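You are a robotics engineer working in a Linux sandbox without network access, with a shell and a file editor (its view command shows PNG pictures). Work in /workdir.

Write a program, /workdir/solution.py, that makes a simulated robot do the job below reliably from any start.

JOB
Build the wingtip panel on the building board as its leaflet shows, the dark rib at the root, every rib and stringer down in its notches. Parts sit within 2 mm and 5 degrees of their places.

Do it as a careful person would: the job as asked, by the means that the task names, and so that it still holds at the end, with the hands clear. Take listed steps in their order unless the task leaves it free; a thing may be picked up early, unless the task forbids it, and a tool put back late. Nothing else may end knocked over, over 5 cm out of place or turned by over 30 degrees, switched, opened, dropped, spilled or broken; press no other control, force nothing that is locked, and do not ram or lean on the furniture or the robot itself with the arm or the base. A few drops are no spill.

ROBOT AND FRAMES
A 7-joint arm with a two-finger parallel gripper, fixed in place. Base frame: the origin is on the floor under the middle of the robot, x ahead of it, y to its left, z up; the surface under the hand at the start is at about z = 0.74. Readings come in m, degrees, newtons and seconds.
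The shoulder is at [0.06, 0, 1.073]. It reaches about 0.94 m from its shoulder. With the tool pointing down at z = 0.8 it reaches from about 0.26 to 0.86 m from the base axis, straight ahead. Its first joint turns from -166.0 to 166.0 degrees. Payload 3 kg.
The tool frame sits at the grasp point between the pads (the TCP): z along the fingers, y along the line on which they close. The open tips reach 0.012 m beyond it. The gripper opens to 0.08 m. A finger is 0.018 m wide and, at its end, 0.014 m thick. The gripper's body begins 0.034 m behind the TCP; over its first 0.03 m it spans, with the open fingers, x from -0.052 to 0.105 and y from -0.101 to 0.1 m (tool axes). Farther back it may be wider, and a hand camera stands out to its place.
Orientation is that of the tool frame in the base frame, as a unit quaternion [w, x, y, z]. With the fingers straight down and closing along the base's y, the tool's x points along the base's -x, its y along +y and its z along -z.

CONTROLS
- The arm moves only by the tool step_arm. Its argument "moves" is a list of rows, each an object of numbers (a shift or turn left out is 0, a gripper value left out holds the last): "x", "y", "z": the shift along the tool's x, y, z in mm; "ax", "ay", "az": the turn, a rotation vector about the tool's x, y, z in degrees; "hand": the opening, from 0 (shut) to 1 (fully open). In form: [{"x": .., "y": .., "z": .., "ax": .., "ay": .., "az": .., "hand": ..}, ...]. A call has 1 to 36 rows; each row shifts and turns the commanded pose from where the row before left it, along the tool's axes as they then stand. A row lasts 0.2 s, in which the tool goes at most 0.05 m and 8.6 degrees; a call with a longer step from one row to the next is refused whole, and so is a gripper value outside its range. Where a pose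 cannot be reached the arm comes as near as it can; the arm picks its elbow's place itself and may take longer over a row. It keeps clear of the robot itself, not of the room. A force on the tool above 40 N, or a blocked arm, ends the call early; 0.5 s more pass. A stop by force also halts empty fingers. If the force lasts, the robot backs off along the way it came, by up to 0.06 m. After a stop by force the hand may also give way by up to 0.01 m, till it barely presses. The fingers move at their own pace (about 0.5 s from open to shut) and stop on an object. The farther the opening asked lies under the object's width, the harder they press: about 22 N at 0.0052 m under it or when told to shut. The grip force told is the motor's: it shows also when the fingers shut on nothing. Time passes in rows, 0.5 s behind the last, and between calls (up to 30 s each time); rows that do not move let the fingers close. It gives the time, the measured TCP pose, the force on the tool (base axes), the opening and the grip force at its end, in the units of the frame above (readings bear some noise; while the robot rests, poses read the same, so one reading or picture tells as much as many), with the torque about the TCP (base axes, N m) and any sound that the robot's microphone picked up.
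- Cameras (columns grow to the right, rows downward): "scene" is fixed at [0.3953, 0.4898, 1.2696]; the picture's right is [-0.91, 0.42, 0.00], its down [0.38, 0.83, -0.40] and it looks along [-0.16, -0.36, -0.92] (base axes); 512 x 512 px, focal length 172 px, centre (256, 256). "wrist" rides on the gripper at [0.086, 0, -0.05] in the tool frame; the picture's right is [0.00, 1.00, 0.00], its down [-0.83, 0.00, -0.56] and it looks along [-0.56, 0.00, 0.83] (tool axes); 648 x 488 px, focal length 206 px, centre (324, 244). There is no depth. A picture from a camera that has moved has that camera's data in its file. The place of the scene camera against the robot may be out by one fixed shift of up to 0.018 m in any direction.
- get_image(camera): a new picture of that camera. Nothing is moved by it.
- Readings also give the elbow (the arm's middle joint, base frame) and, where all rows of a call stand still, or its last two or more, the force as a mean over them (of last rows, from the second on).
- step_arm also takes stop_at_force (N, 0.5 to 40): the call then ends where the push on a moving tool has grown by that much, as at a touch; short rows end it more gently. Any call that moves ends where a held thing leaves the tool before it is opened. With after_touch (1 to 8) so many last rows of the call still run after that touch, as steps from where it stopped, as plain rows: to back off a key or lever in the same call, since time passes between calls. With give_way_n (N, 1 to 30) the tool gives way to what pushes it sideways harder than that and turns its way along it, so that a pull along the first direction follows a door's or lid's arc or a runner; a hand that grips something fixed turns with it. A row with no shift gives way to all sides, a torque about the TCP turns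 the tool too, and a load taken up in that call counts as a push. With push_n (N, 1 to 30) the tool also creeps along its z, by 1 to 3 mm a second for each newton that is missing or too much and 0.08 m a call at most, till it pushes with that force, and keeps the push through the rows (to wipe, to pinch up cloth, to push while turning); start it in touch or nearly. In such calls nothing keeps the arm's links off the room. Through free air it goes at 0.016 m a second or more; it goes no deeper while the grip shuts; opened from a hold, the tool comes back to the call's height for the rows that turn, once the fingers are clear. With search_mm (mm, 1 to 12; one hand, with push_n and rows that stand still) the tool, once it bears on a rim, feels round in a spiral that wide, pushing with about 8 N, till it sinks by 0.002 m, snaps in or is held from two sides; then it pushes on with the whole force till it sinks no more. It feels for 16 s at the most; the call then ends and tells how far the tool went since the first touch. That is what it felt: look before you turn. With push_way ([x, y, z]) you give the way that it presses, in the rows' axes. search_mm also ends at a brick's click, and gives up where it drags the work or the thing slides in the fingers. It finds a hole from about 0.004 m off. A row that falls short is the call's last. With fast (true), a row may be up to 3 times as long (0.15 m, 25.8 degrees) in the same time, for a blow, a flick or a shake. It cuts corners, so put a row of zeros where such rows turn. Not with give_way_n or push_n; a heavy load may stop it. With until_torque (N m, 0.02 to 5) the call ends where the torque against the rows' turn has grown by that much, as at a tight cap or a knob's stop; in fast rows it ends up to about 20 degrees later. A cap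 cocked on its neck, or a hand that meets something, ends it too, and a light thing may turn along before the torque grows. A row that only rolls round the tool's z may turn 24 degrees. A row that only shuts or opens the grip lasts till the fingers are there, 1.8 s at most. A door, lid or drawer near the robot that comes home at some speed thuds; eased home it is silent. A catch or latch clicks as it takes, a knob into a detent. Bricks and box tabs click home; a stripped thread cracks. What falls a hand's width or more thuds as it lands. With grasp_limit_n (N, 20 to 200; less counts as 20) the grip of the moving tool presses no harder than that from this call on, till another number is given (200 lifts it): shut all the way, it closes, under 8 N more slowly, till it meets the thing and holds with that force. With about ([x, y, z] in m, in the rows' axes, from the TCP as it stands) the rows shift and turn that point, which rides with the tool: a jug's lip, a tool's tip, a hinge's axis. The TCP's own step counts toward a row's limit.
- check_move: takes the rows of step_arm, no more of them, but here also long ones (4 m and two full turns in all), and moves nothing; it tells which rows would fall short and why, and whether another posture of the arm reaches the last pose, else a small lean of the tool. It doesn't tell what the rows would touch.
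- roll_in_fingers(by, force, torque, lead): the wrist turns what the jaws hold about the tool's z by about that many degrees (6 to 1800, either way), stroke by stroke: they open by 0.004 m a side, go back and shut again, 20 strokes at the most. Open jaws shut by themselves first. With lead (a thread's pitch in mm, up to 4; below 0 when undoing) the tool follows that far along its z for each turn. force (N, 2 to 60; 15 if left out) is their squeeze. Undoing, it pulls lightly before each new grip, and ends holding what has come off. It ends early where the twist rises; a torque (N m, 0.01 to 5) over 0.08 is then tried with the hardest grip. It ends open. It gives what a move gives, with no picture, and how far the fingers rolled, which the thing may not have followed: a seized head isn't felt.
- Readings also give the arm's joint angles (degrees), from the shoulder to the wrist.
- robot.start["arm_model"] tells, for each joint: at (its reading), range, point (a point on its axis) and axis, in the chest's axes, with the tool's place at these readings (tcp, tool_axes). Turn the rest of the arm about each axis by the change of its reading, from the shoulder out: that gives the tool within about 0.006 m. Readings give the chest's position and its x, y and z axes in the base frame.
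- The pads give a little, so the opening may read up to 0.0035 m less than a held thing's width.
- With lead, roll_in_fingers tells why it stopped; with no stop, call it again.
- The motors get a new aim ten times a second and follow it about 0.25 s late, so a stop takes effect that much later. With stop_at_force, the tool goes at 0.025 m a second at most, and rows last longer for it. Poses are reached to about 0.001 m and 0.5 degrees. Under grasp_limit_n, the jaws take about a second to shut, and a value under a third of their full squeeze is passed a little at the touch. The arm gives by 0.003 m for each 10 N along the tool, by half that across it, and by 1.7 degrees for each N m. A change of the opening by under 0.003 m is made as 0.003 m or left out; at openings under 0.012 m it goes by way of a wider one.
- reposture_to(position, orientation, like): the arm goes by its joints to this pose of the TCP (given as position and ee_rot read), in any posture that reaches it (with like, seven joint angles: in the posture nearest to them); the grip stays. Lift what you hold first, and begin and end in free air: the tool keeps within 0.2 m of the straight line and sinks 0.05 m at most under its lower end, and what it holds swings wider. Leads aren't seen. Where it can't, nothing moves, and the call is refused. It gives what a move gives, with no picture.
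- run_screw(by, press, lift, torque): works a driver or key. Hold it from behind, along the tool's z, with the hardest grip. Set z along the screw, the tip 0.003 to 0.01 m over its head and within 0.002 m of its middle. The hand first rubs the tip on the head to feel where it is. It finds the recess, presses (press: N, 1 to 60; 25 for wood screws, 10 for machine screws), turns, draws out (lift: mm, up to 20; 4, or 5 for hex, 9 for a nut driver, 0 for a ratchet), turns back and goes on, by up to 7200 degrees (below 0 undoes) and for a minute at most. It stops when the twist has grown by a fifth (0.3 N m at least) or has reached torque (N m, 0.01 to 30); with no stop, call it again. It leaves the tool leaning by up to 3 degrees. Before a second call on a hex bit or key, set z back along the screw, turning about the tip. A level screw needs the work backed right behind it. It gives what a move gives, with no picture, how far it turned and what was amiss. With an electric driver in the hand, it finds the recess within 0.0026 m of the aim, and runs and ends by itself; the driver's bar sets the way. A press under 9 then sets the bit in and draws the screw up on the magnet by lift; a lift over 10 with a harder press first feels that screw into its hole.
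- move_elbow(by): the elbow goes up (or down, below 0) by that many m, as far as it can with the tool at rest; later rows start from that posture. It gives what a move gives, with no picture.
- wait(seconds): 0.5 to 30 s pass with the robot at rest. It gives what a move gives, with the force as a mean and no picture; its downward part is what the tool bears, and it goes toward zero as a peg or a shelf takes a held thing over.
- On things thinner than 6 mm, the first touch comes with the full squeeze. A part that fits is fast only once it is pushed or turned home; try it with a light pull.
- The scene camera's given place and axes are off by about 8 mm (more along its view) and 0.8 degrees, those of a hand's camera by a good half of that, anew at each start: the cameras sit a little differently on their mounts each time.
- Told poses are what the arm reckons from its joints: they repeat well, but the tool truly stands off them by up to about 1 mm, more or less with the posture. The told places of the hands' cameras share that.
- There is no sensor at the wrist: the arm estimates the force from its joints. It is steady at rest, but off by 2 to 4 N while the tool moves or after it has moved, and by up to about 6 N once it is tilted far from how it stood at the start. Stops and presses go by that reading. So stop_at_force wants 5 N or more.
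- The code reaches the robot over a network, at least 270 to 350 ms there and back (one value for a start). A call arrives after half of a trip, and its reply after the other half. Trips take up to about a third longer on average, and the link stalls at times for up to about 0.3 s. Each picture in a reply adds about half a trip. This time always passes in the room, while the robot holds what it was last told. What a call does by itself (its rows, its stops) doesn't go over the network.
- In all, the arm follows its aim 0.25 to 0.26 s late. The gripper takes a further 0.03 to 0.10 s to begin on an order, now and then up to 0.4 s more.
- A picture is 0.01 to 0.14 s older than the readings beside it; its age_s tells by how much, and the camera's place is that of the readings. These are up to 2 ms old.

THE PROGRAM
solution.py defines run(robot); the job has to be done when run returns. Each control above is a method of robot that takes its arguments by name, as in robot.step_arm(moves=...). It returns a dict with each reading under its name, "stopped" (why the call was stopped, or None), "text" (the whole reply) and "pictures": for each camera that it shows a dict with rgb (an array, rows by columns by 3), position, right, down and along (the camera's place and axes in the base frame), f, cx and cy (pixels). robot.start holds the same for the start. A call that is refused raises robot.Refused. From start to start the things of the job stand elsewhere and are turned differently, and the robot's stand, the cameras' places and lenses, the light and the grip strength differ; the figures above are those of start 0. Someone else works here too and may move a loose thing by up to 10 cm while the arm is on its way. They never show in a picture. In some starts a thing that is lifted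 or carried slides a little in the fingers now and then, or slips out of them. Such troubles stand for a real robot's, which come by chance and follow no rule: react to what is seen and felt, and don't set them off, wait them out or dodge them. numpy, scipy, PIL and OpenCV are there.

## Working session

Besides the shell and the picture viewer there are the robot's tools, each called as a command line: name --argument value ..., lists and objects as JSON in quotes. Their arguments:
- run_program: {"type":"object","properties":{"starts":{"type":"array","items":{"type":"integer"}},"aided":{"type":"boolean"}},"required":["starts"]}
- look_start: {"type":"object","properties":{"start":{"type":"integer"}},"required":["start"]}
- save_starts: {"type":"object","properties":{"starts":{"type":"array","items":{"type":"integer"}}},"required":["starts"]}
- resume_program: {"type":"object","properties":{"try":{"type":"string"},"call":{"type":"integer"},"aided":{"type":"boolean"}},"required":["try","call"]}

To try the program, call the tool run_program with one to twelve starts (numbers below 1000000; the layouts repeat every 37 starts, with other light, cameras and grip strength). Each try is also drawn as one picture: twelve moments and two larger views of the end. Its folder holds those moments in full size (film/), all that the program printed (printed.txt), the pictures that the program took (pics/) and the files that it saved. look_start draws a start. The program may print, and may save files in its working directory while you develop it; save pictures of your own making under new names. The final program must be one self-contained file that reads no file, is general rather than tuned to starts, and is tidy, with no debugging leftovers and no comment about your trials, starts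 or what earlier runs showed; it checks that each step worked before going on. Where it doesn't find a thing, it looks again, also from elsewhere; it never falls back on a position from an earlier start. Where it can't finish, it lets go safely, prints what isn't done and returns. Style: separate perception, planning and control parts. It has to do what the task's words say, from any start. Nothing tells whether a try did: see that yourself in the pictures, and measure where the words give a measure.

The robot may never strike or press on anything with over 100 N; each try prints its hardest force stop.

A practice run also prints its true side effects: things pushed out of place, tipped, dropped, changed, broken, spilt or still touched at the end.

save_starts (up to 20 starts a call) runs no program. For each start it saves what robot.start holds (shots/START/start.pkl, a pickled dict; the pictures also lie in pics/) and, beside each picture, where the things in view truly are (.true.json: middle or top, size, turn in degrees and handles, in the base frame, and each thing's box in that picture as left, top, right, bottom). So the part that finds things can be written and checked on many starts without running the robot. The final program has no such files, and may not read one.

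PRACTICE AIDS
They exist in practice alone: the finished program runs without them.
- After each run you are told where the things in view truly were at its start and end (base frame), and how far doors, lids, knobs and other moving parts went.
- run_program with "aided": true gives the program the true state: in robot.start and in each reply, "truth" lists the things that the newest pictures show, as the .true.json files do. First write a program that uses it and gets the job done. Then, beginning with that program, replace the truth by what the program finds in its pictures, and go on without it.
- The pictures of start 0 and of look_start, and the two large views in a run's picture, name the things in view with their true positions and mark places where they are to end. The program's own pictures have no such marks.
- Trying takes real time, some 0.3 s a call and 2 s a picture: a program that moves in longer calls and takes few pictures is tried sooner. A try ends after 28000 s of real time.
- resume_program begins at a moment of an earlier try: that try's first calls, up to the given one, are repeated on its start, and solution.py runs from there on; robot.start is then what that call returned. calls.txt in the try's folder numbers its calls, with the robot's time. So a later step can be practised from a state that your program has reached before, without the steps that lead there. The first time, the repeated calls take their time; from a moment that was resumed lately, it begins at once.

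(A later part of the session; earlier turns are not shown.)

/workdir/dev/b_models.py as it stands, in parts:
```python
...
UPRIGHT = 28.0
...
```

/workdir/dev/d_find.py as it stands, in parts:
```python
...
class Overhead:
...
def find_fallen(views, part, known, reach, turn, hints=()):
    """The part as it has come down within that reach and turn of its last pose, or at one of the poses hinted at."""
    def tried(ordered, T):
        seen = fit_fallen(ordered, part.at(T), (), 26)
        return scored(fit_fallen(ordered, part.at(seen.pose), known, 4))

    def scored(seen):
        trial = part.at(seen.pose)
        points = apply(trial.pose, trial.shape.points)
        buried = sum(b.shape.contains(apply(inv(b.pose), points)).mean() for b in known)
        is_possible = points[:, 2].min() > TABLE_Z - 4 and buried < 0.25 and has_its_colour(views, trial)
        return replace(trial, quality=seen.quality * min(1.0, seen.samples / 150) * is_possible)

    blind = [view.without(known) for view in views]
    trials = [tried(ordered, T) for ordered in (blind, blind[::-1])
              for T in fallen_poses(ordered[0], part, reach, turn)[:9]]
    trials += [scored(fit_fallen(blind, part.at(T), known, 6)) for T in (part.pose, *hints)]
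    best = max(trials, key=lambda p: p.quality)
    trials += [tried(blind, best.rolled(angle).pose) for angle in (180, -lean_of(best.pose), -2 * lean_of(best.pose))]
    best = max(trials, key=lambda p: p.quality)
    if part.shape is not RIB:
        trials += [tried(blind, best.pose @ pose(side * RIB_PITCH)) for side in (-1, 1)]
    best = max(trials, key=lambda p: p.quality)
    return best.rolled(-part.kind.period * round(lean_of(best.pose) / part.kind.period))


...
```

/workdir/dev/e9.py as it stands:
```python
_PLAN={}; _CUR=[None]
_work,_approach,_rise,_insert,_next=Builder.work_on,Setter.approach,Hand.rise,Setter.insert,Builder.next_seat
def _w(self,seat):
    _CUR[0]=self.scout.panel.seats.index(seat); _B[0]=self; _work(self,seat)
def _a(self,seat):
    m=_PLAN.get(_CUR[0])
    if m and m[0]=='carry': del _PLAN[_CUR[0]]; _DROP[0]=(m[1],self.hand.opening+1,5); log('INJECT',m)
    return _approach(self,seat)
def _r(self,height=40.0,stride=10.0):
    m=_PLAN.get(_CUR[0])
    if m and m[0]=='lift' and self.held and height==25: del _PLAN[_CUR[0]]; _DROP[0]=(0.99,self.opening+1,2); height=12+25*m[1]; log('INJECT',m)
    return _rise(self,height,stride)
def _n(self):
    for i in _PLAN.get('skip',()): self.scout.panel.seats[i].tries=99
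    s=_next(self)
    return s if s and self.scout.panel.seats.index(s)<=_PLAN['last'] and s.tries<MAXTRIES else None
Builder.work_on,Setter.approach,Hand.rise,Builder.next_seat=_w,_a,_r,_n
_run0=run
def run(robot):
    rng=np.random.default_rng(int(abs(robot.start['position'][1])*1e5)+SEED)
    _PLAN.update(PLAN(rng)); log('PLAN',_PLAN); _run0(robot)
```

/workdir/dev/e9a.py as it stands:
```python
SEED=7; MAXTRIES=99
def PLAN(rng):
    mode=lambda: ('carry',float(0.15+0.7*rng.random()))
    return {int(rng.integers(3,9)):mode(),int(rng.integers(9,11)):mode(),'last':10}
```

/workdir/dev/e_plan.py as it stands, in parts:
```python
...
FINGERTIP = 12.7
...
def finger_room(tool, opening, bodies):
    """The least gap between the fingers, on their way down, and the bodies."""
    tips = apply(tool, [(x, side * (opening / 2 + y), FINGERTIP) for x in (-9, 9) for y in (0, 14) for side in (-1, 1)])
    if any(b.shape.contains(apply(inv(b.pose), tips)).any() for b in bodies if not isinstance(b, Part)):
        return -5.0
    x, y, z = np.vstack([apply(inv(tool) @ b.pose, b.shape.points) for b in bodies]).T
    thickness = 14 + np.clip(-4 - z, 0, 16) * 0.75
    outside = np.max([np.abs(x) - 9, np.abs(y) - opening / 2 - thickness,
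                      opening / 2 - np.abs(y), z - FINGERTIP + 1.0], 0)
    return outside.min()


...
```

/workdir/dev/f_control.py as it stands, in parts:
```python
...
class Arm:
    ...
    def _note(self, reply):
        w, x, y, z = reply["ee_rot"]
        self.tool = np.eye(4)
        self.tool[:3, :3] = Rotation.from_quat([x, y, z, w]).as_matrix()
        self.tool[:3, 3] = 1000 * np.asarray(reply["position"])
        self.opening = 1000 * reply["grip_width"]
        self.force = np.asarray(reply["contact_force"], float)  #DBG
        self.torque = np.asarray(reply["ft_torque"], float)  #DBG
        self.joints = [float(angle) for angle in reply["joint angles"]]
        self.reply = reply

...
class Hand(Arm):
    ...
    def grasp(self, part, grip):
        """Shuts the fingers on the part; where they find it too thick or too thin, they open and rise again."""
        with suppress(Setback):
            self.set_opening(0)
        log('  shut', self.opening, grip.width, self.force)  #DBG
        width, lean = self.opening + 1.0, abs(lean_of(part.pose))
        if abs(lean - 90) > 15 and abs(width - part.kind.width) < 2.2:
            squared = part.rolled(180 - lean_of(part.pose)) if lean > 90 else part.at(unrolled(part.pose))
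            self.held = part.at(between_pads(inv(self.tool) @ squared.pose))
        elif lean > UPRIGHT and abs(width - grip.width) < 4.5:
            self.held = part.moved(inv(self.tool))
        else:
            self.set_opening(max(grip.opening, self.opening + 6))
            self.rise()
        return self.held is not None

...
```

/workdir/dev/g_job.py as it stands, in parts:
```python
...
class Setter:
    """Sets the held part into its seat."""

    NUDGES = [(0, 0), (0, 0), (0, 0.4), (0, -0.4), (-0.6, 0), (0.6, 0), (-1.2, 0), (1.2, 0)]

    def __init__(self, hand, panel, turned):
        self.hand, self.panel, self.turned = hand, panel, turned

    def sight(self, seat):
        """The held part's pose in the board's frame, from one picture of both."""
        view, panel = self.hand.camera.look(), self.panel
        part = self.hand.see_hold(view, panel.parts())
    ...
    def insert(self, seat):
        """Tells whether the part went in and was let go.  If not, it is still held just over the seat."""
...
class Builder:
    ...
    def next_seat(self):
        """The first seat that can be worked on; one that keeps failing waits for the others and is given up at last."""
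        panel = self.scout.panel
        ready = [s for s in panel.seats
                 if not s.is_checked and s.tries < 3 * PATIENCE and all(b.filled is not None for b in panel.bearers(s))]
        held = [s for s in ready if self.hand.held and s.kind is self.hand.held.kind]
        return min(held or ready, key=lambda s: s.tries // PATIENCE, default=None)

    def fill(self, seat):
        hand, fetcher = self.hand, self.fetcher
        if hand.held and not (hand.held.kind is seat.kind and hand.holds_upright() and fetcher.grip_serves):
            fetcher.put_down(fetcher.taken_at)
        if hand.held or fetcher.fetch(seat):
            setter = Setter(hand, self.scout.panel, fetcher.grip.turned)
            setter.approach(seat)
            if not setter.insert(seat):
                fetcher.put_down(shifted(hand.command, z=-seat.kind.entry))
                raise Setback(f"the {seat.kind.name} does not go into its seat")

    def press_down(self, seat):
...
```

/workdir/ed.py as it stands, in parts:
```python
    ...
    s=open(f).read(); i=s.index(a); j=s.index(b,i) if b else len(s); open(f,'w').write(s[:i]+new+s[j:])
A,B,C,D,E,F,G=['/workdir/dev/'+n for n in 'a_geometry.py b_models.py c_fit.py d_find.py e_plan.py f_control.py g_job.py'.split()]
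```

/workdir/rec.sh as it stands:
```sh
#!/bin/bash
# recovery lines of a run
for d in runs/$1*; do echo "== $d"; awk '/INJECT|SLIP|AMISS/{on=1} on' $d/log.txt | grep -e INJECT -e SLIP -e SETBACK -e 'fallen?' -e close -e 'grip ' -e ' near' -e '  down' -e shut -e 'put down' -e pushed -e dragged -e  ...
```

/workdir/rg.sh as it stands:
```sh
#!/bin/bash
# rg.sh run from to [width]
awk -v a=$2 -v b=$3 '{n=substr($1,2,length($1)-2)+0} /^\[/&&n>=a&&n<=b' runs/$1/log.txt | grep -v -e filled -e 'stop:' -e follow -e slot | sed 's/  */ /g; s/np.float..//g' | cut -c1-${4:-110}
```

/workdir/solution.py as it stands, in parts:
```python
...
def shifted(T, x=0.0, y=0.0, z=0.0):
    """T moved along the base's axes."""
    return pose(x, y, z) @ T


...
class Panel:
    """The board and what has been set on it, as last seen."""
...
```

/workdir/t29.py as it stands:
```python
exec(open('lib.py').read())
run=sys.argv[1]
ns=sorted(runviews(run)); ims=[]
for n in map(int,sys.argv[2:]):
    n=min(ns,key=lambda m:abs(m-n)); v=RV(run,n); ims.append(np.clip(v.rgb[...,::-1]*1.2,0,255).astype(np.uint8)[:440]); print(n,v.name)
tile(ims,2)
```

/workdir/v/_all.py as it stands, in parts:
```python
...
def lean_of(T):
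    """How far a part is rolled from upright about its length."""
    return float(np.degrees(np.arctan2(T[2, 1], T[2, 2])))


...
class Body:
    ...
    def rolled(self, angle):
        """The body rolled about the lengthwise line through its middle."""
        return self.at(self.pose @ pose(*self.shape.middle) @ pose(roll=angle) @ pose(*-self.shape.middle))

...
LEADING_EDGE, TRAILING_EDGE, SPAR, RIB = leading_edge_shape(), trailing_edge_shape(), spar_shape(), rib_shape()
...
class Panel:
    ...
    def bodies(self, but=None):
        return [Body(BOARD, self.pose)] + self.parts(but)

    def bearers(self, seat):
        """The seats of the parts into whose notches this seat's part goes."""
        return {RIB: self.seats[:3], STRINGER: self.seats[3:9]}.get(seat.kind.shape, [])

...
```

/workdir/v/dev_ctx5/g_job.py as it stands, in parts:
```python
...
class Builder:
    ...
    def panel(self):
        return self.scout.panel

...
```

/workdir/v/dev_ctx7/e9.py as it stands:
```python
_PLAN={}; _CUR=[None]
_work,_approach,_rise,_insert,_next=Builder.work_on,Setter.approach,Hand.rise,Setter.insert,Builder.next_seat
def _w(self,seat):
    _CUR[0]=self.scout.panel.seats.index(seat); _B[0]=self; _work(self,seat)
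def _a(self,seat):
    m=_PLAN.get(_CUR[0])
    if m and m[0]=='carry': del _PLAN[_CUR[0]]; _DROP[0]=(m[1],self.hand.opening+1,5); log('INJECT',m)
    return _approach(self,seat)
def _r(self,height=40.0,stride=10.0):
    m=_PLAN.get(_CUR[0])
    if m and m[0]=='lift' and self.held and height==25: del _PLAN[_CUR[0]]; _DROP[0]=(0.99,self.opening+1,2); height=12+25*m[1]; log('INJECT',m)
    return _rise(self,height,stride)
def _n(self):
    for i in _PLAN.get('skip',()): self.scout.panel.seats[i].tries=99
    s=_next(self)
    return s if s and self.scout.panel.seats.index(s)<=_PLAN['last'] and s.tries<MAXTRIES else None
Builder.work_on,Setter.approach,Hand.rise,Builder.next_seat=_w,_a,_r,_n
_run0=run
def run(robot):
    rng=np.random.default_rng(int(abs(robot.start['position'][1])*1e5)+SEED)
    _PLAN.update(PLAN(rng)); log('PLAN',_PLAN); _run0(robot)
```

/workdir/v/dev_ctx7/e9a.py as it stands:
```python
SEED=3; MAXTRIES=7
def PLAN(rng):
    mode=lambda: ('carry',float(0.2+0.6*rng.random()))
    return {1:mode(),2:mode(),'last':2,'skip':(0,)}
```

View /workdir/v/a.png

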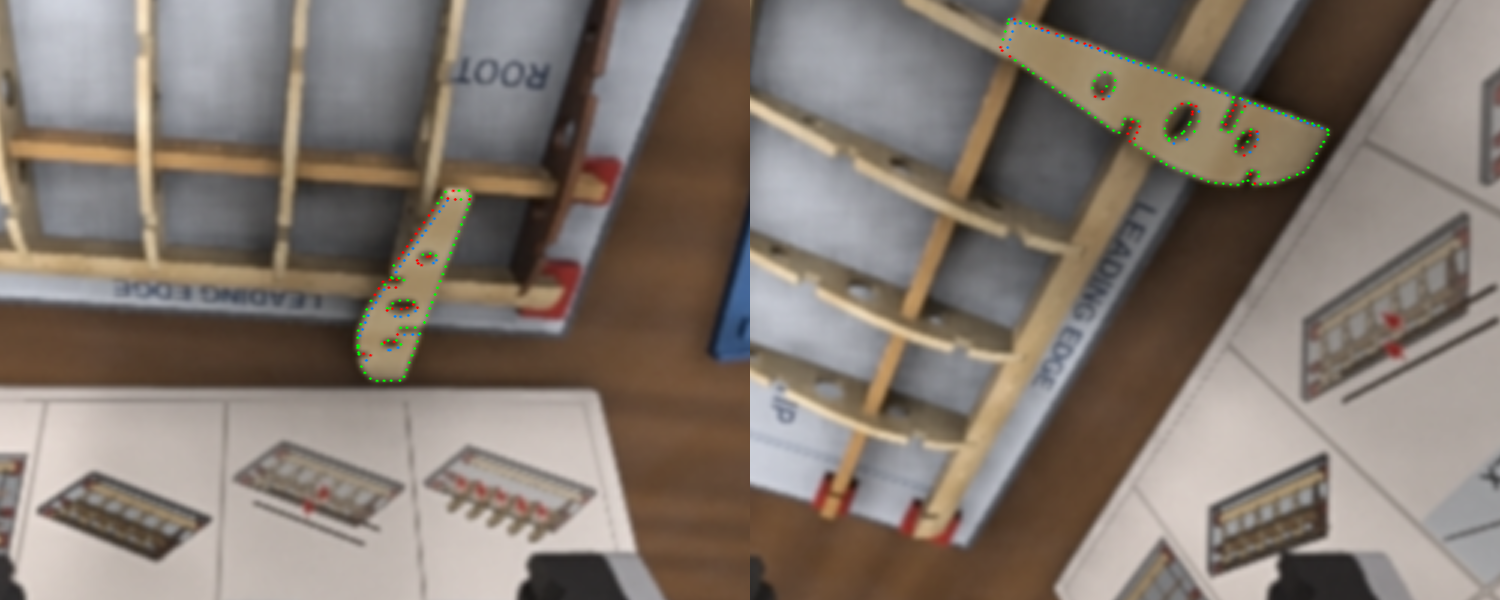

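```bash
cd /workdir; python3 - <<'E'
s=open('dev/d_find.py').read()
old="""    best = max(trials, key=lambda p: p.quality)
    trials += [tried(blind, best.rolled(angle).pose) for angle in (180, -lean_of(best.pose), -2 * lean_of(best.pose))]
    best = max(trials, key=lambda p: p.quality)
    if part.shape is not RIB:
"""
new="""    for likely in sorted(trials, key=lambda p: -p.quality)[:3]:
        lean = lean_of(likely.pose)
        trials += [tried(blind, likely.rolled(to - lean).pose) for to in (lean + 180, 0, -lean, np.copysign(90, lean))]
    best = max(trials, key=lambda p: p.quality)
    if part.shape is not RIB:
"""
assert old in s
open('dev/d_find.py','w').write(s.replace(old,new))
E
timeout 570 python3 t30.py 043_start10_267 043_start7 043_start9 043_start6_3 2>&1 | tail -40
```

```text
10
043_start6 310 string r30 was 0.35 now 0.46 d103 lean -8 pitch -4 t8
043_start6 314 string r110 was 0.86 now 0.86 d0 lean -14 pitch 5 t35
043_start7 120 dark r r30 was 0.38 now 0.35 d70 lean -6 pitch 1 t17
043_start10 267 rib r110 was 0.41 now 0.77 d18 lean 89 pitch -25 t76
043_start7 324 string r30 was 0.73 now 0.56 d81 lean -14 pitch -4 t8
043_start9 269 rib r30 was 0.41 now 0.42 d52 lean -168 pitch 9 t14
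043_start7 124 dark r r110 was 0.78 now 0.78 d0 lean 1 pitch -0 t56
043_start9 318 string r30 was 0.42 now 0.55 d47 lean 10 pitch 2 t8
043_start9 322 string r110 was 0.85 now 0.84 d0 lean -25 pitch 6 t30
043_start9 273 rib r110 was 0.78 now 0.80 d0 lean 0 pitch -4 t58
7 0.6404262467999382
```

```bash
cd /workdir; cp -r dev v/dev_ctx8; python3 - <<'E'
def sub(f,old,new):
    s=open('dev/'+f).read(); assert s.count(old)==1,(f,old,s.count(old)); open('dev/'+f,'w').write(s.replace(old,new))
sub('e_plan.py','''    """The least gap between the fingers, on their way down, and the bodies."""''','''    """The least gap between the bodies and the fingers, as these come down and shut."""''')
sub('e_plan.py','''    outside = np.max([np.abs(x) - 9, np.abs(y) - opening / 2 - thickness,
                      opening / 2 - np.abs(y), z - FINGERTIP + 1.0], 0)
    return outside.min()
''','''    return np.max([np.abs(x) - 9, np.abs(y) - opening / 2 - thickness, z - FINGERTIP + 1.0], 0).min()
''')
sub('f_control.py','''np.asarray(reply["contact_force"], float)  #DBG''','''np.asarray(reply["contact_force"], float)''')
sub('f_control.py','''        """Shuts the fingers on the part; where they find it too thick or too thin, they open and rise again."""
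        with suppress(Setback):
''','''        """Shuts the fingers on the part.  Where they find it too thick or too thin, or something fixed pulls them
        aside, they open and rise again."""
        idle = self.force
        with suppress(Setback):
''')
sub('f_control.py','''        width, lean = self.opening + 1.0, abs(lean_of(part.pose))
        if abs(lean - 90) > 15 and abs(width - part.kind.width) < 2.2:''','''        width, lean = self.opening + 1.0, abs(lean_of(part.pose))
        is_loose = np.linalg.norm((self.force - idle)[:2]) < 7
        if is_loose and abs(lean - 90) > 15 and abs(width - part.kind.width) < 2.2:''')
sub('f_control.py','''        elif lean > UPRIGHT and abs''','''        elif is_loose and lean > UPRIGHT and abs''')
sub('g_job.py','''(0, -0.4), (-0.6, 0), (0.6, 0), (-1.2, 0), (1.2, 0)]''','''(0, -0.4), (-0.8, 0), (0.8, 0)]''')
sub('g_job.py','''all(b.filled is not None for b in panel.bearers(s))]''','''all(b.is_checked for b in panel.bearers(s))]''')
sub('g_job.py','''            if not setter.insert(seat):
                fetcher.put_down''','''            if not setter.insert(seat):
                for bearer in self.scout.panel.bearers(seat):
                    bearer.is_checked = False
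                fetcher.put_down''')
E
grep -n "is_checked\|\.tries" dev/[a-g]_*.py; sed -n 100,174p dev/b_models.py
```

```text
dev/b_models.py:162:    is_checked: bool = False
dev/g_job.py:298:                if seat.tries <= PATIENCE:
dev/g_job.py:510:                 if not s.is_checked and s.tries < 3 * PATIENCE and all(b.is_checked for b in panel.bearers(s))]
dev/g_job.py:512:        return min(held or ready, key=lambda s: s.tries // PATIENCE, default=None)
dev/g_job.py:523:                    bearer.is_checked = False
dev/g_job.py:544:        if not amiss and all(s.is_checked or s is seat for s in panel.seats):
dev/g_job.py:546:        seat.is_checked = True
dev/g_job.py:550:            other.is_checked, other.faults = False, other.faults + 1
dev/g_job.py:560:        seat.tries += 1
dev/g_job.py:596:        return [seat for seat in self.scout.panel.seats if not seat.is_checked]
    tolerance: how well it is lined up before it goes down.
    play: how far it may shift along the pads between two pictures, in x, z and pitch.
    caught: the height over its seat below which it is surely in.
    period: the roll after which it looks the same.
    overhang: how far it juts over the board's edge when it is set on its side there to be stood up.
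    feels: the offsets, along and across, that are tried where it is held up.
    """
    name: str
    shape: Shape
    width: float
    crest: tuple
    grip: tuple
    entry: float
    grip_shifts: tuple = (0, -28, 28, -56, 56)
    rolls: tuple = (0, -3, 3, -6, 6)
    symmetric: bool = False
    tolerance: float = 0.28
    play: tuple = (0.3, 0.7, 1.0)
    caught: float = 4.0
    period: int = 360
    overhang: float = 18.5
    feels: tuple = ((0, 0), (0, 0.5), (0, -0.5), (0.5, 0), (-0.5, 0))

    @property
    def turns(self):
        return (0, 180) if self.symmetric else (0,)

    def at(self, T):
        return Part(self.shape, T, self)


TRAILING = Kind("trailing edge", TRAILING_EDGE, 22.0, (0, 7.5, 316, 22), (0, 9.7), BRACKET_HEIGHT, caught=6.5)
LEADING = Kind("leading edge", LEADING_EDGE, 16.0, (0, 14.5, 316, 14), (0, 11.5), BRACKET_HEIGHT,
               caught=5.0, overhang=12.0)
SLOTTED_SPAR = Kind("spar", SPAR, 6.0, (0, 22.0, 316, 6), (0, 20.0), BRACKET_HEIGHT, (0, -56, 56), (0,), True,
                    overhang=13.5)
PLAIN_RIB = Kind("rib", RIB, 4.0, (0, 22.0, 143, 5), (3, 23.5), 22.0, (0,), (0,), play=(0.03, 0.03, 0.03), caught=5.0,
                 overhang=20.5, feels=((0, 0), (-0.5, 0), (0.5, 0), (-1, 0), (-0.3, 0.4), (-0.3, -0.4), (1, 0)))
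DARK_RIB = replace(PLAIN_RIB, name="dark rib")
SQUARE_STRINGER = Kind("stringer", STRINGER, 6.0, (0, 6.0, 316, 6), (0, 13.0), 8.5, (63, 0, -56), (0,), True, 0.6,
                       play=(0.3, 0.03, 0.01), caught=3.5, period=90, feels=((0, 0), (0, 0.5), (0, -0.5)))


@dataclass(eq=False)
class Part(Body):
    """quality tells how well it was seen.  A stray is one that has fallen or was let go out of place."""
    kind: Kind = None
    quality: float = 0.0
    is_stray: bool = False

    @property
    def is_pale(self):
        return self.kind is not DARK_RIB


@dataclass(eq=False)
class Seat:
    """place: where its part belongs, in the board's frame.  filled: where that part was last seen there.
    tries: how often it was worked on.  faults: how often its part was found amiss."""
    kind: Kind
    place: np.ndarray
    filled: np.ndarray = None
    is_checked: bool = False
    tries: int = 0
    faults: int = 0

    def __str__(self):
        return f"{self.kind.name} at x {self.place[0, 3]:.0f}, y {self.place[1, 3]:.0f} mm"


def building_order():
    """The seats in the leaflet's order."""
    seats = [Seat(kind, pose(y=LANES[kind.name][0])) for kind in (TRAILING, LEADING, SLOTTED_SPAR)]
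    seats += [Seat(PLAIN_RIB if x > STATIONS[0] else DARK_RIB, pose(x, yaw=90)) for x in STATIONS]
    return seats + [Seat(SQUARE_STRINGER, pose(y=y, z=z)) for y, z in STRINGER_SEATS]
```

```bash
cd /workdir; cat > dev/e12.py <<'E'
_refit=Panel.refit
def _rf(self,seat,views,leeway,others=(),search=()):
    seen=_refit(self,seat,views,leeway,others,search)
    if leeway[0]==1 and seat.faults==0 and self.seats.index(seat) in (1,4,9):
        seen.pose=shifted(seen.pose,z=3)
    return seen
Panel.refit=_rf
E
python3 build.py e9a.py e9.py e12.py dbg.py; python3 -m py_compile solution.py && echo ok
```

```text
ok
```

run_program --starts '[5,10,19,20,21,22,23,24]'

```text
start 5: the program ran to its end; ended at 1203 s after 612 calls; force stops 1, the hardest at 40 N; side effects: none; picture: runs/044_start5/film.png
truly, at the start (base frame, m): building board middle [0.405, 0.504, 0.752], turned -41.0 degrees; leading edge strip middle [0.546, 0.292, 0.763], turned 42.0 degrees; trailing edge strip middle [0.576, 0.259, 0.759], turned 42.0 degrees; slotted spar middle [0.649, 0.179, 0.765], turned 42.0 degrees; dark root rib middle [0.131, 0.693, 0.763], turned -60.0 degrees; wing rib middle [0.097, 0.751, 0.763], turned -60.0 degrees; wing rib middle [0.08, 0.781, 0.763], turned -60.0 degrees; wing rib middle [0.114, 0.722, 0.763], turned -60.0 degrees; wing rib middle [0.148, 0.663, 0.763], turned -60.0 degrees; wing rib middle [0.165, 0.634, 0.763], turned -60.0 degrees; square stringer middle [0.603, 0.229, 0.757], turned 42.0 degrees; square stringer middle [0.626, 0.205, 0.757], turned 42.0 degrees; strip rest middle [0.597, 0.237, 0.751], turned 42.0 degrees
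truly, at the end (base frame, m): building board middle [0.405, 0.504, 0.752], turned -41.0 degrees; leading edge strip middle [0.454, 0.56, 0.765], turned -41.0 degrees; trailing edge strip middle [0.357, 0.448, 0.761], turned -41.0 degrees; slotted spar middle [0.419, 0.519, 0.767], turned 139.0 degrees; dark root rib middle [0.301, 0.597, 0.771], turned -41.0 degrees; wing rib middle [0.343, 0.56, 0.771], turned -41.0 degrees; wing rib middle [0.427, 0.487, 0.771], turned -41.0 degrees; wing rib middle [0.512, 0.413, 0.771], turned -41.0 degrees; wing rib middle [0.385, 0.524, 0.771], turned -41.0 degrees; wing rib middle [0.47, 0.45, 0.771], turned -41.0 degrees; square stringer middle [0.393, 0.49, 0.775], turned 139.0 degrees; square stringer middle [0.356, 0.417, 0.759], turned 136.0 degrees; strip rest middle [0.597, 0.237, 0.751], turned 42.0 degrees; leaflet middle [0.561, 0.674, 0.873], turned -45.0 degrees; rib holder middle [0.122, 0.708, 0.747], turned -60.0 degrees
the leading edge at x 0, y 73 mm does not sit as it should
the rib at x -84, y 0 mm does not sit as it should
the rib has slipped out of the fingers
the stringer at x 0, y -21 mm does not sit as it should
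the stringer has slipped out of the fingers
the fingers did not close on the stringer
the fingers did not close on the stringer
the fingers did not close on the stringer
the fingers did not close on the stringer
the fingers did not close on the stringer
the fingers did not close on the stringer
the fingers did not close on the stringer
the fingers did not close on the stringer
the fingers did not close on the stringer
the fingers did not close on the stringer
the fingers did not close on the stringer
not done: stringer at x 0, y 44 mm

start 10: the program ran to its end; ended at 872 s after 513 calls; force stops 0; side effects: none; picture: runs/044_start10/film.png
truly, at the start (base frame, m): building board middle [0.461, 0.454, 0.752], turned -44.0 degrees; leading edge strip middle [0.686, 0.27, 0.763], turned 49.0 degrees; trailing edge strip middle [0.72, 0.241, 0.759], turned 49.0 degrees; slotted spar middle [0.802, 0.17, 0.765], turned 49.0 degrees; dark root rib middle [0.237, 0.699, 0.763], turned -31.0 degrees; wing rib middle [0.179, 0.735, 0.763], turned -31.0 degrees; wing rib middle [0.15, 0.752, 0.763], turned -31.0 degrees; wing rib middle [0.208, 0.717, 0.763], turned -31.0 degrees; wing rib middle [0.266, 0.682, 0.763], turned -31.0 degrees; wing rib middle [0.295, 0.664, 0.763], turned -31.0 degrees; square stringer middle [0.751, 0.214, 0.757], turned 49.0 degrees; square stringer middle [0.776, 0.193, 0.757], turned 49.0 degrees; leaflet middle [0.63, 0.645, 0.873], turned -40.0 degrees; strip rest middle [0.743, 0.221, 0.751], turned 49.0 degrees
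truly, at the end (base frame, m): building board middle [0.461, 0.454, 0.752], turned -44.0 degrees; leading edge strip middle [0.512, 0.507, 0.765], turned -44.0 degrees; trailing edge strip middle [0.409, 0.401, 0.761], turned -44.0 degrees; slotted spar middle [0.475, 0.469, 0.767], turned 136.0 degrees; dark root rib middle [0.362, 0.553, 0.771], turned -44.0 degrees; wing rib middle [0.561, 0.357, 0.771], turned -44.0 degrees; wing rib middle [0.402, 0.514, 0.771], turned -44.0 degrees; wing rib middle [0.521, 0.396, 0.771], turned -44.0 degrees; wing rib middle [0.481, 0.436, 0.771], turned -45.0 degrees; wing rib middle [0.441, 0.475, 0.771], turned -44.0 degrees; square stringer middle [0.447, 0.441, 0.775], turned 136.0 degrees; square stringer middle [0.492, 0.487, 0.781], turned 136.0 degrees; strip rest middle [0.743, 0.221, 0.751], turned 49.0 degrees; leaflet middle [0.63, 0.645, 0.873], turned -40.0 degrees
the leading edge at x 0, y 73 mm does not sit as it should
the rib at x -84, y 0 mm does not sit as it should
the rib has slipped out of the fingers
the stringer at x 0, y -21 mm does not sit as it should
the stringer has slipped out of the fingers
the panel is built

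start 19: the program ran to its end; ended at 722 s after 433 calls; force stops 0; side effects: none; picture: runs/044_start19/film.png
truly, at the start (base frame, m): building board middle [0.411, 0.532, 0.752], turned -46.0 degrees; leading edge strip middle [0.618, 0.327, 0.763], turned 40.0 degrees; trailing edge strip middle [0.647, 0.293, 0.759], turned 40.0 degrees; slotted spar middle [0.551, 0.375, 0.751], turned 46.0 degrees; dark root rib middle [0.117, 0.694, 0.763], turned -26.0 degrees; wing rib middle [0.056, 0.724, 0.763], turned -26.0 degrees; wing rib middle [0.026, 0.739, 0.763], turned -26.0 degrees; wing rib middle [0.087, 0.709, 0.763], turned -26.0 degrees; wing rib middle [0.147, 0.679, 0.763], turned -26.0 degrees; wing rib middle [0.178, 0.663, 0.763], turned -26.0 degrees; square stringer middle [0.673, 0.262, 0.757], turned 40.0 degrees; square stringer middle [0.694, 0.237, 0.757], turned 40.0 degrees; rib holder middle [0.102, 0.701, 0.747], turned -26.0 degrees
truly, at the end (base frame, m): building board middle [0.411, 0.532, 0.752], turned -46.0 degrees; leading edge strip middle [0.465, 0.584, 0.765], turned -46.0 degrees; trailing edge strip middle [0.358, 0.48, 0.761], turned -46.0 degrees; slotted spar middle [0.426, 0.546, 0.767], turned 134.0 degrees; dark root rib middle [0.315, 0.633, 0.771], turned -46.0 degrees; wing rib middle [0.471, 0.472, 0.771], turned -46.0 degrees; wing rib middle [0.354, 0.593, 0.771], turned -46.0 degrees; wing rib middle [0.432, 0.513, 0.771], turned -46.0 degrees; wing rib middle [0.51, 0.432, 0.771], turned -46.0 degrees; wing rib middle [0.393, 0.553, 0.771], turned -46.0 degrees; square stringer middle [0.444, 0.564, 0.781], turned 134.0 degrees; square stringer middle [0.397, 0.519,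 0.775], turned 134.0 degrees; leaflet middle [0.596, 0.71, 0.873], turned -45.0 degrees; strip rest middle [0.666, 0.27, 0.751], turned 40.0 degrees
the leading edge at x 0, y 73 mm does not sit as it should
the rib has slipped out of the fingers
the rib at x -84, y 0 mm does not sit as it should
the stringer has slipped out of the fingers
the stringer at x 0, y -21 mm does not sit as it should
the panel is built

start 20: the program ran to its end; ended at 822 s after 482 calls; force stops 1, the hardest at 40 N; side effects: none; picture: runs/044_start20/film.png
truly, at the start (base frame, m): building board middle [0.352, 0.413, 0.752], turned -47.0 degrees; leading edge strip middle [0.552, 0.246, 0.763], turned 45.0 degrees; trailing edge strip middle [0.583, 0.214, 0.759], turned 45.0 degrees; slotted spar middle [0.697, 0.084, 0.751], turned -127.0 degrees; dark root rib middle [0.17, 0.669, 0.763], turned -27.0 degrees; wing rib middle [0.109, 0.7, 0.763], turned -27.0 degrees; wing rib middle [0.079, 0.715, 0.763], turned -27.0 degrees; wing rib middle [0.14, 0.684, 0.763], turned -27.0 degrees; wing rib middle [0.2, 0.653, 0.763], turned -27.0 degrees; wing rib middle [0.231, 0.638, 0.763], turned -27.0 degrees; square stringer middle [0.612, 0.186, 0.757], turned 45.0 degrees; square stringer middle [0.635, 0.162, 0.757], turned 45.0 degrees; rib holder middle [0.155, 0.676, 0.747], turned -27.0 degrees
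truly, at the end (base frame, m): building board middle [0.352, 0.413, 0.752], turned -47.0 degrees; leading edge strip middle [0.406, 0.463, 0.765], turned -47.0 degrees; trailing edge strip middle [0.297, 0.362, 0.761], turned -47.0 degrees; slotted spar middle [0.366, 0.426, 0.767], turned -47.0 degrees; dark root rib middle [0.257, 0.516, 0.771], turned -47.0 degrees; wing rib middle [0.333, 0.434, 0.771], turned -47.0 degrees; wing rib middle [0.41, 0.352, 0.771], turned -47.0 degrees; wing rib middle [0.449, 0.312, 0.771], turned -47.0 degrees; wing rib middle [0.372, 0.393, 0.771], turned -47.0 degrees; wing rib middle [0.295, 0.475, 0.771], turned -47.0 degrees; square stringer middle [0.337, 0.4, 0.775], turned 133.0 degrees; square stringer middle [0.384, 0.444, 0.781], turned 133.0 degrees; strip rest middle [0.604, 0.193, 0.751], turned 45.0 degrees; leaflet middle [0.535, 0.631, 0.873], turned -46.0 degrees
the leading edge at x 0, y 73 mm does not sit as it should
the rib at x -84, y 0 mm does not sit as it should
the rib has slipped out of the fingers
the stringer has slipped out of the fingers
the stringer at x 0, y -21 mm does not sit as it should
the panel is built

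start 21: the program ran to its end; ended at 940 s after 526 calls; force stops 2, the hardest at 40 N; side effects: none; picture: runs/044_start21/film.png
truly, at the start (base frame, m): building board middle [0.354, 0.482, 0.752], turned -44.0 degrees; leading edge strip middle [0.483, 0.271, 0.763], turned 51.0 degrees; trailing edge strip middle [0.518, 0.243, 0.759], turned 51.0 degrees; slotted spar middle [0.602, 0.175, 0.765], turned 51.0 degrees; dark root rib middle [0.109, 0.709, 0.763], turned -70.0 degrees; wing rib middle [0.086, 0.772, 0.763], turned -70.0 degrees; wing rib middle [0.074, 0.804, 0.763], turned -70.0 degrees; wing rib middle [0.098, 0.741, 0.763], turned -70.0 degrees; wing rib middle [0.121, 0.677, 0.763], turned -70.0 degrees; wing rib middle [0.132, 0.645, 0.763], turned -70.0 degrees; square stringer middle [0.549, 0.218, 0.757], turned 51.0 degrees; square stringer middle [0.575, 0.197, 0.757], turned 51.0 degrees; rib holder middle [0.103, 0.725, 0.747], turned -70.0 degrees
truly, at the end (base frame, m): building board middle [0.354, 0.482, 0.752], turned -44.0 degrees; leading edge strip middle [0.405, 0.536, 0.765], turned -44.0 degrees; trailing edge strip middle [0.302, 0.429, 0.761], turned -44.0 degrees; slotted spar middle [0.367, 0.497, 0.767], turned 136.0 degrees; dark root rib middle [0.253, 0.58, 0.771], turned -44.0 degrees; wing rib middle [0.415, 0.426, 0.771], turned -43.0 degrees; wing rib middle [0.375, 0.464, 0.771], turned -43.0 degrees; wing rib middle [0.334, 0.503, 0.771], turned -44.0 degrees; wing rib middle [0.294, 0.541, 0.771], turned -43.0 degrees; square stringer middle [0.34, 0.468, 0.775], turned 136.0 degrees; square stringer middle [0.385, 0.515, 0.781], turned 136.0 degrees; leaflet middle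 [0.5, 0.657, 0.873], turned -45.0 degrees; strip rest middle [0.541, 0.224, 0.751], turned 51.0 degrees; rib holder middle [0.103, 0.725, 0.747], turned -70.0 degrees
the leading edge at x 0, y 73 mm does not sit as it should
the rib at x -84, y 0 mm does not sit as it should
the rib has slipped out of the fingers
the stringer has slipped out of the fingers
the stringer at x 0, y -21 mm does not sit as it should
the panel is built

start 22: the program ran to its end; ended at 734 s after 427 calls; force stops 0; side effects: none; picture: runs/044_start22/film.png
truly, at the start (base frame, m): building board middle [0.699, 0.09, 0.752], turned -93.0 degrees; leading edge strip middle [0.722, -0.159, 0.763], turned 0.0 degrees; trailing edge strip middle [0.722, -0.204, 0.759], turned 0.0 degrees; slotted spar middle [0.725, -0.362, 0.751], turned 179.0 degrees; dark root rib middle [0.691, 0.39, 0.763], turned -82.0 degrees; wing rib middle [0.681, 0.458, 0.763], turned -82.0 degrees; wing rib middle [0.676, 0.491, 0.763], turned -82.0 degrees; wing rib middle [0.686, 0.424, 0.763], turned -82.0 degrees; wing rib middle [0.696, 0.357, 0.763], turned -82.0 degrees; wing rib middle [0.701, 0.323, 0.763], turned -82.0 degrees; square stringer middle [0.722, -0.244, 0.757], turned 0.0 degrees; square stringer middle [0.723, -0.277, 0.757], turned 0.0 degrees; rib holder middle [0.689, 0.407, 0.747], turned -82.0 degrees
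truly, at the end (base frame, m): building board middle [0.699, 0.09, 0.752], turned -93.0 degrees; leading edge strip middle [0.773, 0.086, 0.765], turned -93.0 degrees; trailing edge strip middle [0.625, 0.093, 0.761], turned -93.0 degrees; slotted spar middle [0.719, 0.089, 0.767], turned -93.0 degrees; dark root rib middle [0.707, 0.229, 0.771], turned -93.0 degrees; wing rib middle [0.693, -0.05, 0.771], turned -93.0 degrees; wing rib middle [0.701, 0.118, 0.771], turned -93.0 degrees; wing rib middle [0.696, 0.006, 0.771], turned -93.0 degrees; wing rib middle [0.698, 0.062, 0.771], turned -93.0 degrees; wing rib middle [0.704, 0.174, 0.771], turned -93.0 degrees; square stringer middle [0.744, 0.087, 0.781], turned 87.0 degrees; square stringer middle [0.679, 0.09, 0.775], turned 87.0 degrees; strip rest middle [0.722, -0.234, 0.751], turned 0.0 degrees; leaflet middle [0.961, 0.113, 0.873], turned -89.0 degrees
the leading edge at x 0, y 73 mm does not sit as it should
the rib has slipped out of the fingers
the rib at x -84, y 0 mm does not sit as it should
the stringer has slipped out of the fingers
the stringer at x 0, y -21 mm does not sit as it should
the panel is built

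start 23: the program ran to its end; ended at 799 s after 462 calls; force stops 0; side effects: none; picture: runs/044_start23/film.png
truly, at the start (base frame, m): building board middle [0.405, 0.428, 0.752], turned -46.0 degrees; leading edge strip middle [0.534, 0.244, 0.763], turned 45.0 degrees; trailing edge strip middle [0.566, 0.212, 0.759], turned 45.0 degrees; slotted spar middle [0.73, 0.123, 0.751], turned 58.0 degrees; dark root rib middle [0.187, 0.652, 0.763], turned -24.0 degrees; wing rib middle [0.125, 0.68, 0.763], turned -24.0 degrees; wing rib middle [0.094, 0.694, 0.763], turned -24.0 degrees; wing rib middle [0.156, 0.666, 0.763], turned -24.0 degrees; wing rib middle [0.218, 0.638, 0.763], turned -24.0 degrees; wing rib middle [0.249, 0.624, 0.763], turned -24.0 degrees; square stringer middle [0.594, 0.184, 0.757], turned 45.0 degrees; square stringer middle [0.617, 0.161, 0.757], turned 45.0 degrees; strip rest middle [0.587, 0.191, 0.751], turned 45.0 degrees
truly, at the end (base frame, m): building board middle [0.405, 0.428, 0.752], turned -46.0 degrees; leading edge strip middle [0.458, 0.48, 0.765], turned -46.0 degrees; trailing edge strip middle [0.352, 0.376, 0.761], turned -46.0 degrees; slotted spar middle [0.42, 0.442, 0.767], turned 135.0 degrees; dark root rib middle [0.308, 0.528, 0.771], turned -45.0 degrees; wing rib middle [0.426, 0.409, 0.771], turned -46.0 degrees; wing rib middle [0.386, 0.449, 0.771], turned -45.0 degrees; wing rib middle [0.504, 0.329, 0.771], turned -46.0 degrees; wing rib middle [0.465, 0.369, 0.771], turned -46.0 degrees; wing rib middle [0.347, 0.488, 0.771], turned -45.0 degrees; square stringer middle [0.39, 0.415, 0.775], turned 135.0 degrees; square stringer middle [0.437, 0.46, 0.781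], turned 135.0 degrees; strip rest middle [0.587, 0.191, 0.751], turned 45.0 degrees; leaflet middle [0.567, 0.6, 0.873], turned -45.0 degrees
the leading edge at x 0, y 73 mm does not sit as it should
the rib at x -84, y 0 mm does not sit as it should
the rib has slipped out of the fingers
the stringer has slipped out of the fingers
the stringer at x 0, y -21 mm does not sit as it should
the panel is built

start 24: the program ran to its end; ended at 886 s after 512 calls; force stops 0; side effects: none; picture: runs/044_start24/film.png
truly, at the start (base frame, m): building board middle [0.319, 0.52, 0.752], turned -44.0 degrees; leading edge strip middle [0.539, 0.35, 0.763], turned 62.0 degrees; trailing edge strip middle [0.579, 0.328, 0.759], turned 62.0 degrees; slotted spar middle [0.674, 0.277, 0.765], turned 62.0 degrees; dark root rib middle [0.13, 0.771, 0.763], turned -28.0 degrees; wing rib middle [0.07, 0.802, 0.763], turned -28.0 degrees; wing rib middle [0.04, 0.818, 0.763], turned -28.0 degrees; wing rib middle [0.1, 0.787, 0.763], turned -28.0 degrees; wing rib middle [0.161, 0.755, 0.763], turned -28.0 degrees; wing rib middle [0.191, 0.739, 0.763], turned -28.0 degrees; square stringer middle [0.614, 0.309, 0.757], turned 62.0 degrees; square stringer middle [0.643, 0.294, 0.757], turned 62.0 degrees
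truly, at the end (base frame, m): building board middle [0.319, 0.52, 0.752], turned -44.0 degrees; leading edge strip middle [0.371, 0.573, 0.765], turned -44.0 degrees; trailing edge strip middle [0.267, 0.467, 0.761], turned -44.0 degrees; slotted spar middle [0.333, 0.534, 0.767], turned 136.0 degrees; dark root rib middle [0.22, 0.618, 0.771], turned -44.0 degrees; wing rib middle [0.3, 0.54, 0.771], turned -44.0 degrees; wing rib middle [0.26, 0.579, 0.771], turned -44.0 degrees; wing rib middle [0.379, 0.461, 0.771], turned -45.0 degrees; wing rib middle [0.339, 0.501, 0.771], turned -44.0 degrees; wing rib middle [0.419, 0.422, 0.771], turned -44.0 degrees; square stringer middle [0.35, 0.551, 0.781], turned 135.0 degrees; square stringer middle [0.304, 0.506, 0.775], turned 136.0 degrees; strip rest middle [0.605, 0.314, 0.751], turned 62.0 degrees; leaflet middle [0.483, 0.724, 0.873], turned -46.0 degrees
the leading edge at x 0, y 73 mm does not sit as it should
the rib at x -84, y 0 mm does not sit as it should
the rib has slipped out of the fingers
the rib at x -28, y 0 mm does not sit as it should
the stringer has slipped out of the fingers
the stringer at x 0, y -21 mm does not sit as it should
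the panel is built
```

```bash
cd /workdir; awk '/INJECT/{n++} n>=2' runs/044_start5/log.txt | grep -v -e follow -e filled | sed 's/  */ /g' | cut -c1-130 | head -26; grep -h -B2 -A1 'stop:.*40\|Hindr\|was stopped' runs/044_start{5,20,21}/log.txt | sed 's/  */ /g' | cut -c1-140 | head -30; grep -h pressed runs/044_start{5,19}/log.txt | sed 's/  */ /g' | head -18;  ./rec.sh 044_start5 110 60 | sed -n 4,16p
```

```text
[416] INJECT ('carry', 0.7573312991405733)
[418] stop: injected drop
[418] SETBACK the stringer has slipped out of the fingers
[418] SLIP at [411.8 411.8 815.3] [ 65.81 -65.85 59.24]
[418] ===== stringer at x 0, y 44 mm
[422] fallen? 30 stringer [351.76 481.68 766.15] 136.52 -23.12 0.54
[426] close [354.68 477.05 764.15] 135.88 -35.81 -5.35 0.35 0.36
[430] fallen? 110 stringer [351.32 418.37 762.32] 135.38 -2.82 0.74
[434] close [344.28 426.29 760.19] 135.46 -1.26 -0.00 0.85 0.23
[438] fallen? 220 stringer [461.03 644.62 745.3 ] 134.28 -40.46 0.82
[442] close [461.69 645.07 742.68] 132.92 -31.65 -3.60 0.78 0.17
[448] scan [656.71 9.23 754. ]
[452] scan [378.6 358.12 754. ]
[452] found stringer [356.37 416.49 755.53] 135.51 [-0.05 -0.12] 0.78
[452] grip 7.94 [-63. 0. 15.18 0. 14. 0. ] [ 0. 0. 0. 0. 0. 180.] 19.01 -2.39
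[454] near [ 0.81 0.09 0.02 -0. -0.02 0.06] 0.92 0.75 205.00
[456] stop: stopped in row 7: the force on the tool changed by as much as was asked; the commanded pose now lies on the row's line
[456] down [ 0.95 -0.36 -5.55 -0.21 -0.12 -0.06] [-1.7 1. 2.6]
[457] shut 0.00 6.00 [-2.1 0.4 0.7]
[459] SETBACK the fingers did not close on the stringer
[459] ===== stringer at x 0, y 44 mm
[463] fallen? 30 stringer [355.47 415.9 759.55] 135.50 -13.94 0.84
[467] close [354.54 416.29 760.06] 135.48 -1.32 -0.03 0.88 0.72
[467] grip 5.77 [-63. 0. 15. 0. -0. 0.] [ 0. 0. 0. 0. 0. 180.] 19.28 -0.03
[469] near [-0.35 -1.01 0.05 0. 0.01 0.06] 0.93 0.81 207.00
[471] stop: stopped in row 8: the force on the tool changed by as much as was asked; the commanded pose now lies on the row's line
[544] near [-0.78 -0.74 -0.17 0.01 -0.02 0.04] 0.92 0.78 207.00
[546] down [ 0.41 -0.46 -1.79 0.13 -0.29 0.2 ] [-2. -3.1 5.4]
[547] stop: stopped in row 1: the force on the tool passed its limit at 40 N (the readings are from after the stop); the commanded pose is n
[547] shut 0.00 6.00 [-0.8 -0.3 0.9]
--
[275] fallen? 30 rib [267.11 335.26 750.49] 133.32 50.38 0.82
[279] close [267.17 335.29 751.32] 133.15 50.06 0.10 0.91 0.82
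[282] stop: stopped in row 9: the force on the tool passed its limit at 40 N (the readings are from after the stop); the commanded pose is n
[284] pushed [-0.02 -0.12 0.33 0.04 -0.09 0.04]
--
[275] fallen? 30 rib [272.67 398.85 750.89] 136.63 54.59 0.82
[279] close [272.49 398.8 750.27] 136.66 55.70 0.16 0.87 0.70
[283] stop: stopped in row 3: the force on the tool passed its limit at 40 N (the readings are from after the stop); the commanded pose is n
[283] pushed [23.3 -0.3 -0.07 0.02 0.06 -0.01]
[289] fallen? 30 rib [272.46 398.84 750.26] 136.71 53.55 0.80
[293] close [272.81 398.89 750.31] 136.66 55.58 0.10 0.86 0.69
[297] stop: stopped in row 3: the force on the tool passed its limit at 40 N (the readings are from after the stop); the commanded pose is n
[297] pushed [22.59 0.13 0.13 0.02 0.06 -0.11]
[74] pressed [111.57 73.09 22.81] 3.81 [-0.46 0.73 4.4 ]
[77] pressed [-0.43 73.14 22.69] 3.69 [-0.05 0.33 3.79]
[80] pressed [-112.43 73.19 22.57] 3.57 [-0.28 -0.18 3.47]
[184] pressed [-84.4 61.74 29.28] 3.87 [0.28 0.69 4.56]
[187] pressed [-84.36 9.74 33.1 ] 3.85 [-0.31 -0.39 3.99]
[190] pressed [-84.42 -50.25 20.6 ] 3.83 [-0.37 0.35 3.79]
[397] pressed [-112.13 -20.63 25.44] 3.44 [ 0.31 -0.64 4.24]
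[400] pressed [ -0.13 -20.68 25.28] 3.28 [ 0.51 -0.96 4.37]
[403] pressed [111.87 -20.72 25.12] 3.12 [-0.13 0.89 4.09]
[77] pressed [-112.32 72.98 22.74] 3.74 [ 0.06 -0.51 4.44]
[80] pressed [-0.32 72.95 22.51] 3.51 [-0.22 -0.83 4.12]
[83] pressed [111.68 72.92 22.29] 3.29 [0.63 0.73 3.79]
[213] pressed [-84.54 -50.28 20.56] 3.79 [0.29 0.3 4.21]
[216] pressed [-84.19 9.74 32.94] 3.69 [0.33 0.4 4.21]
[219] pressed [-84.02 61.73 29.02] 3.61 [-0.08 0.29 4.3 ]
[388] pressed [-111.87 -20.83 25.64] 3.64 [0.4 0.2 4.57]
[391] pressed [ 0.13 -21. 25.42] 3.42 [ 0.34 -0.05 4.1 ]
[394] pressed [112.13 -21.16 25.21] 3.21 [-0.08 -0.05 3.52]
[77] pressed [-0.43 73.14 22.69] 3.69 [-0.05 0.33 3.79]
[80] pressed [-112.43 73.19 22.57] 3.57 [-0.28 -0.18 3.47]
[81] ===== leading edge at x 0, y 73 mm
[85] ===== spar at x 0, y 19 mm
[85] grip 0.03 [ 0. 0. 20. 0. -0. 0.] [ 0. 0. 0. 0. 0. 180.] 19.46 8.18
[87] near [ 0.89 -1. -0.18 0.12 0.09 0.09] 0.94 0.78 244.57
[89] down [ 0.62 0.35 -0.28 0.07 -0.2 0.32] [-1.8 -0.4 1.6]
[90] shut 5.40 6.00 [-2.9 0.1 4.3]
[92] HOLD [ 1.65 -0.35 -1.41 0.06 -0.59 -0.59] 0.90 0.85 5.30
[112] sits (0, 0) [ 0.32 0.22 0.66 -0. -0.29 0.01]
[119] ===== dark rib at x -140, y 0 mm
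[128] grip 0.00 [ 3. 0. 23.5 0. -0. 180. ] [0. 0. 0. 0. 0. 0.] 17.13 8.12
[130] near [-0.24 0.32 0.16 0.13 0.01 -0.06] 0.93 0.63 227.00
```

```bash
cd /workdir; python3 t29.py 044_start5 464 468; ./rg.sh 044_start21 279 312 150; grep -h 'stop:' runs/044_start21/log.txt | sed -n 1,400p | grep '^\[2[89]' | cut -c1-150; sed -n '280,284p' runs/044_start21/joints.txt | cut -c1-150; grep -h pushed runs/0[34]*/log.txt | sed 's/  */ /g' | awk '{gsub(/\[/,"",$3); if($3=="")$3=$4; print ($3>8?"early":"ok")}' | sort | uniq -c
```

```text
464 /workdir/runs/044_start5/pics/518_wrist.png
468 /workdir/runs/044_start5/pics/522_wrist.png
[279] close [272.49 398.8 750.27] 136.66 55.70 0.16 0.87 0.70
[283] pushed [23.3 -0.3 -0.07 0.02 0.06 -0.01]
[289] fallen? 30 rib [272.46 398.84 750.26] 136.71 53.55 0.80
[293] close [272.81 398.89 750.31] 136.66 55.58 0.10 0.86 0.69
[297] pushed [22.59 0.13 0.13 0.02 0.06 -0.11]
[303] fallen? 30 rib [272.42 398.7 750.3 ] 136.69 53.18 0.81
[307] close [272.54 399.02 750.28] 136.67 55.62 0.11 0.86 0.70
[283]    stop: stopped in row 3: the force on the tool passed its limit at 40 N (the readings are from after the stop); the commanded pose is now the 
[297]    stop: stopped in row 3: the force on the tool passed its limit at 40 N (the readings are from after the stop); the commanded pose is now the 
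426 step_arm 23.1 25.3 -2.0 139.0 2.5 15.8 -32.4 | 0.5102 0.1688 0.769 []
427 step_arm 23.1 25.3 -2.0 139.0 2.5 15.8 -32.4 | 0.5101 0.1688 0.769 []
428 step_arm 23.3 21.2 -2.3 140.1 2.0 18.8 -32.1 | 0.5097 0.1686 0.7933 []
431 step_arm 28.3 21.4 9.9 134.6 -9.1 24.8 -54.9 | 0.4563 0.3227 0.8153 []
432 step_arm 37.9 7.9 7.1 129.3 -1.9 42.9 1.3 | 0.4382 0.3779 0.9427 []
      3 early
     24 ok
```

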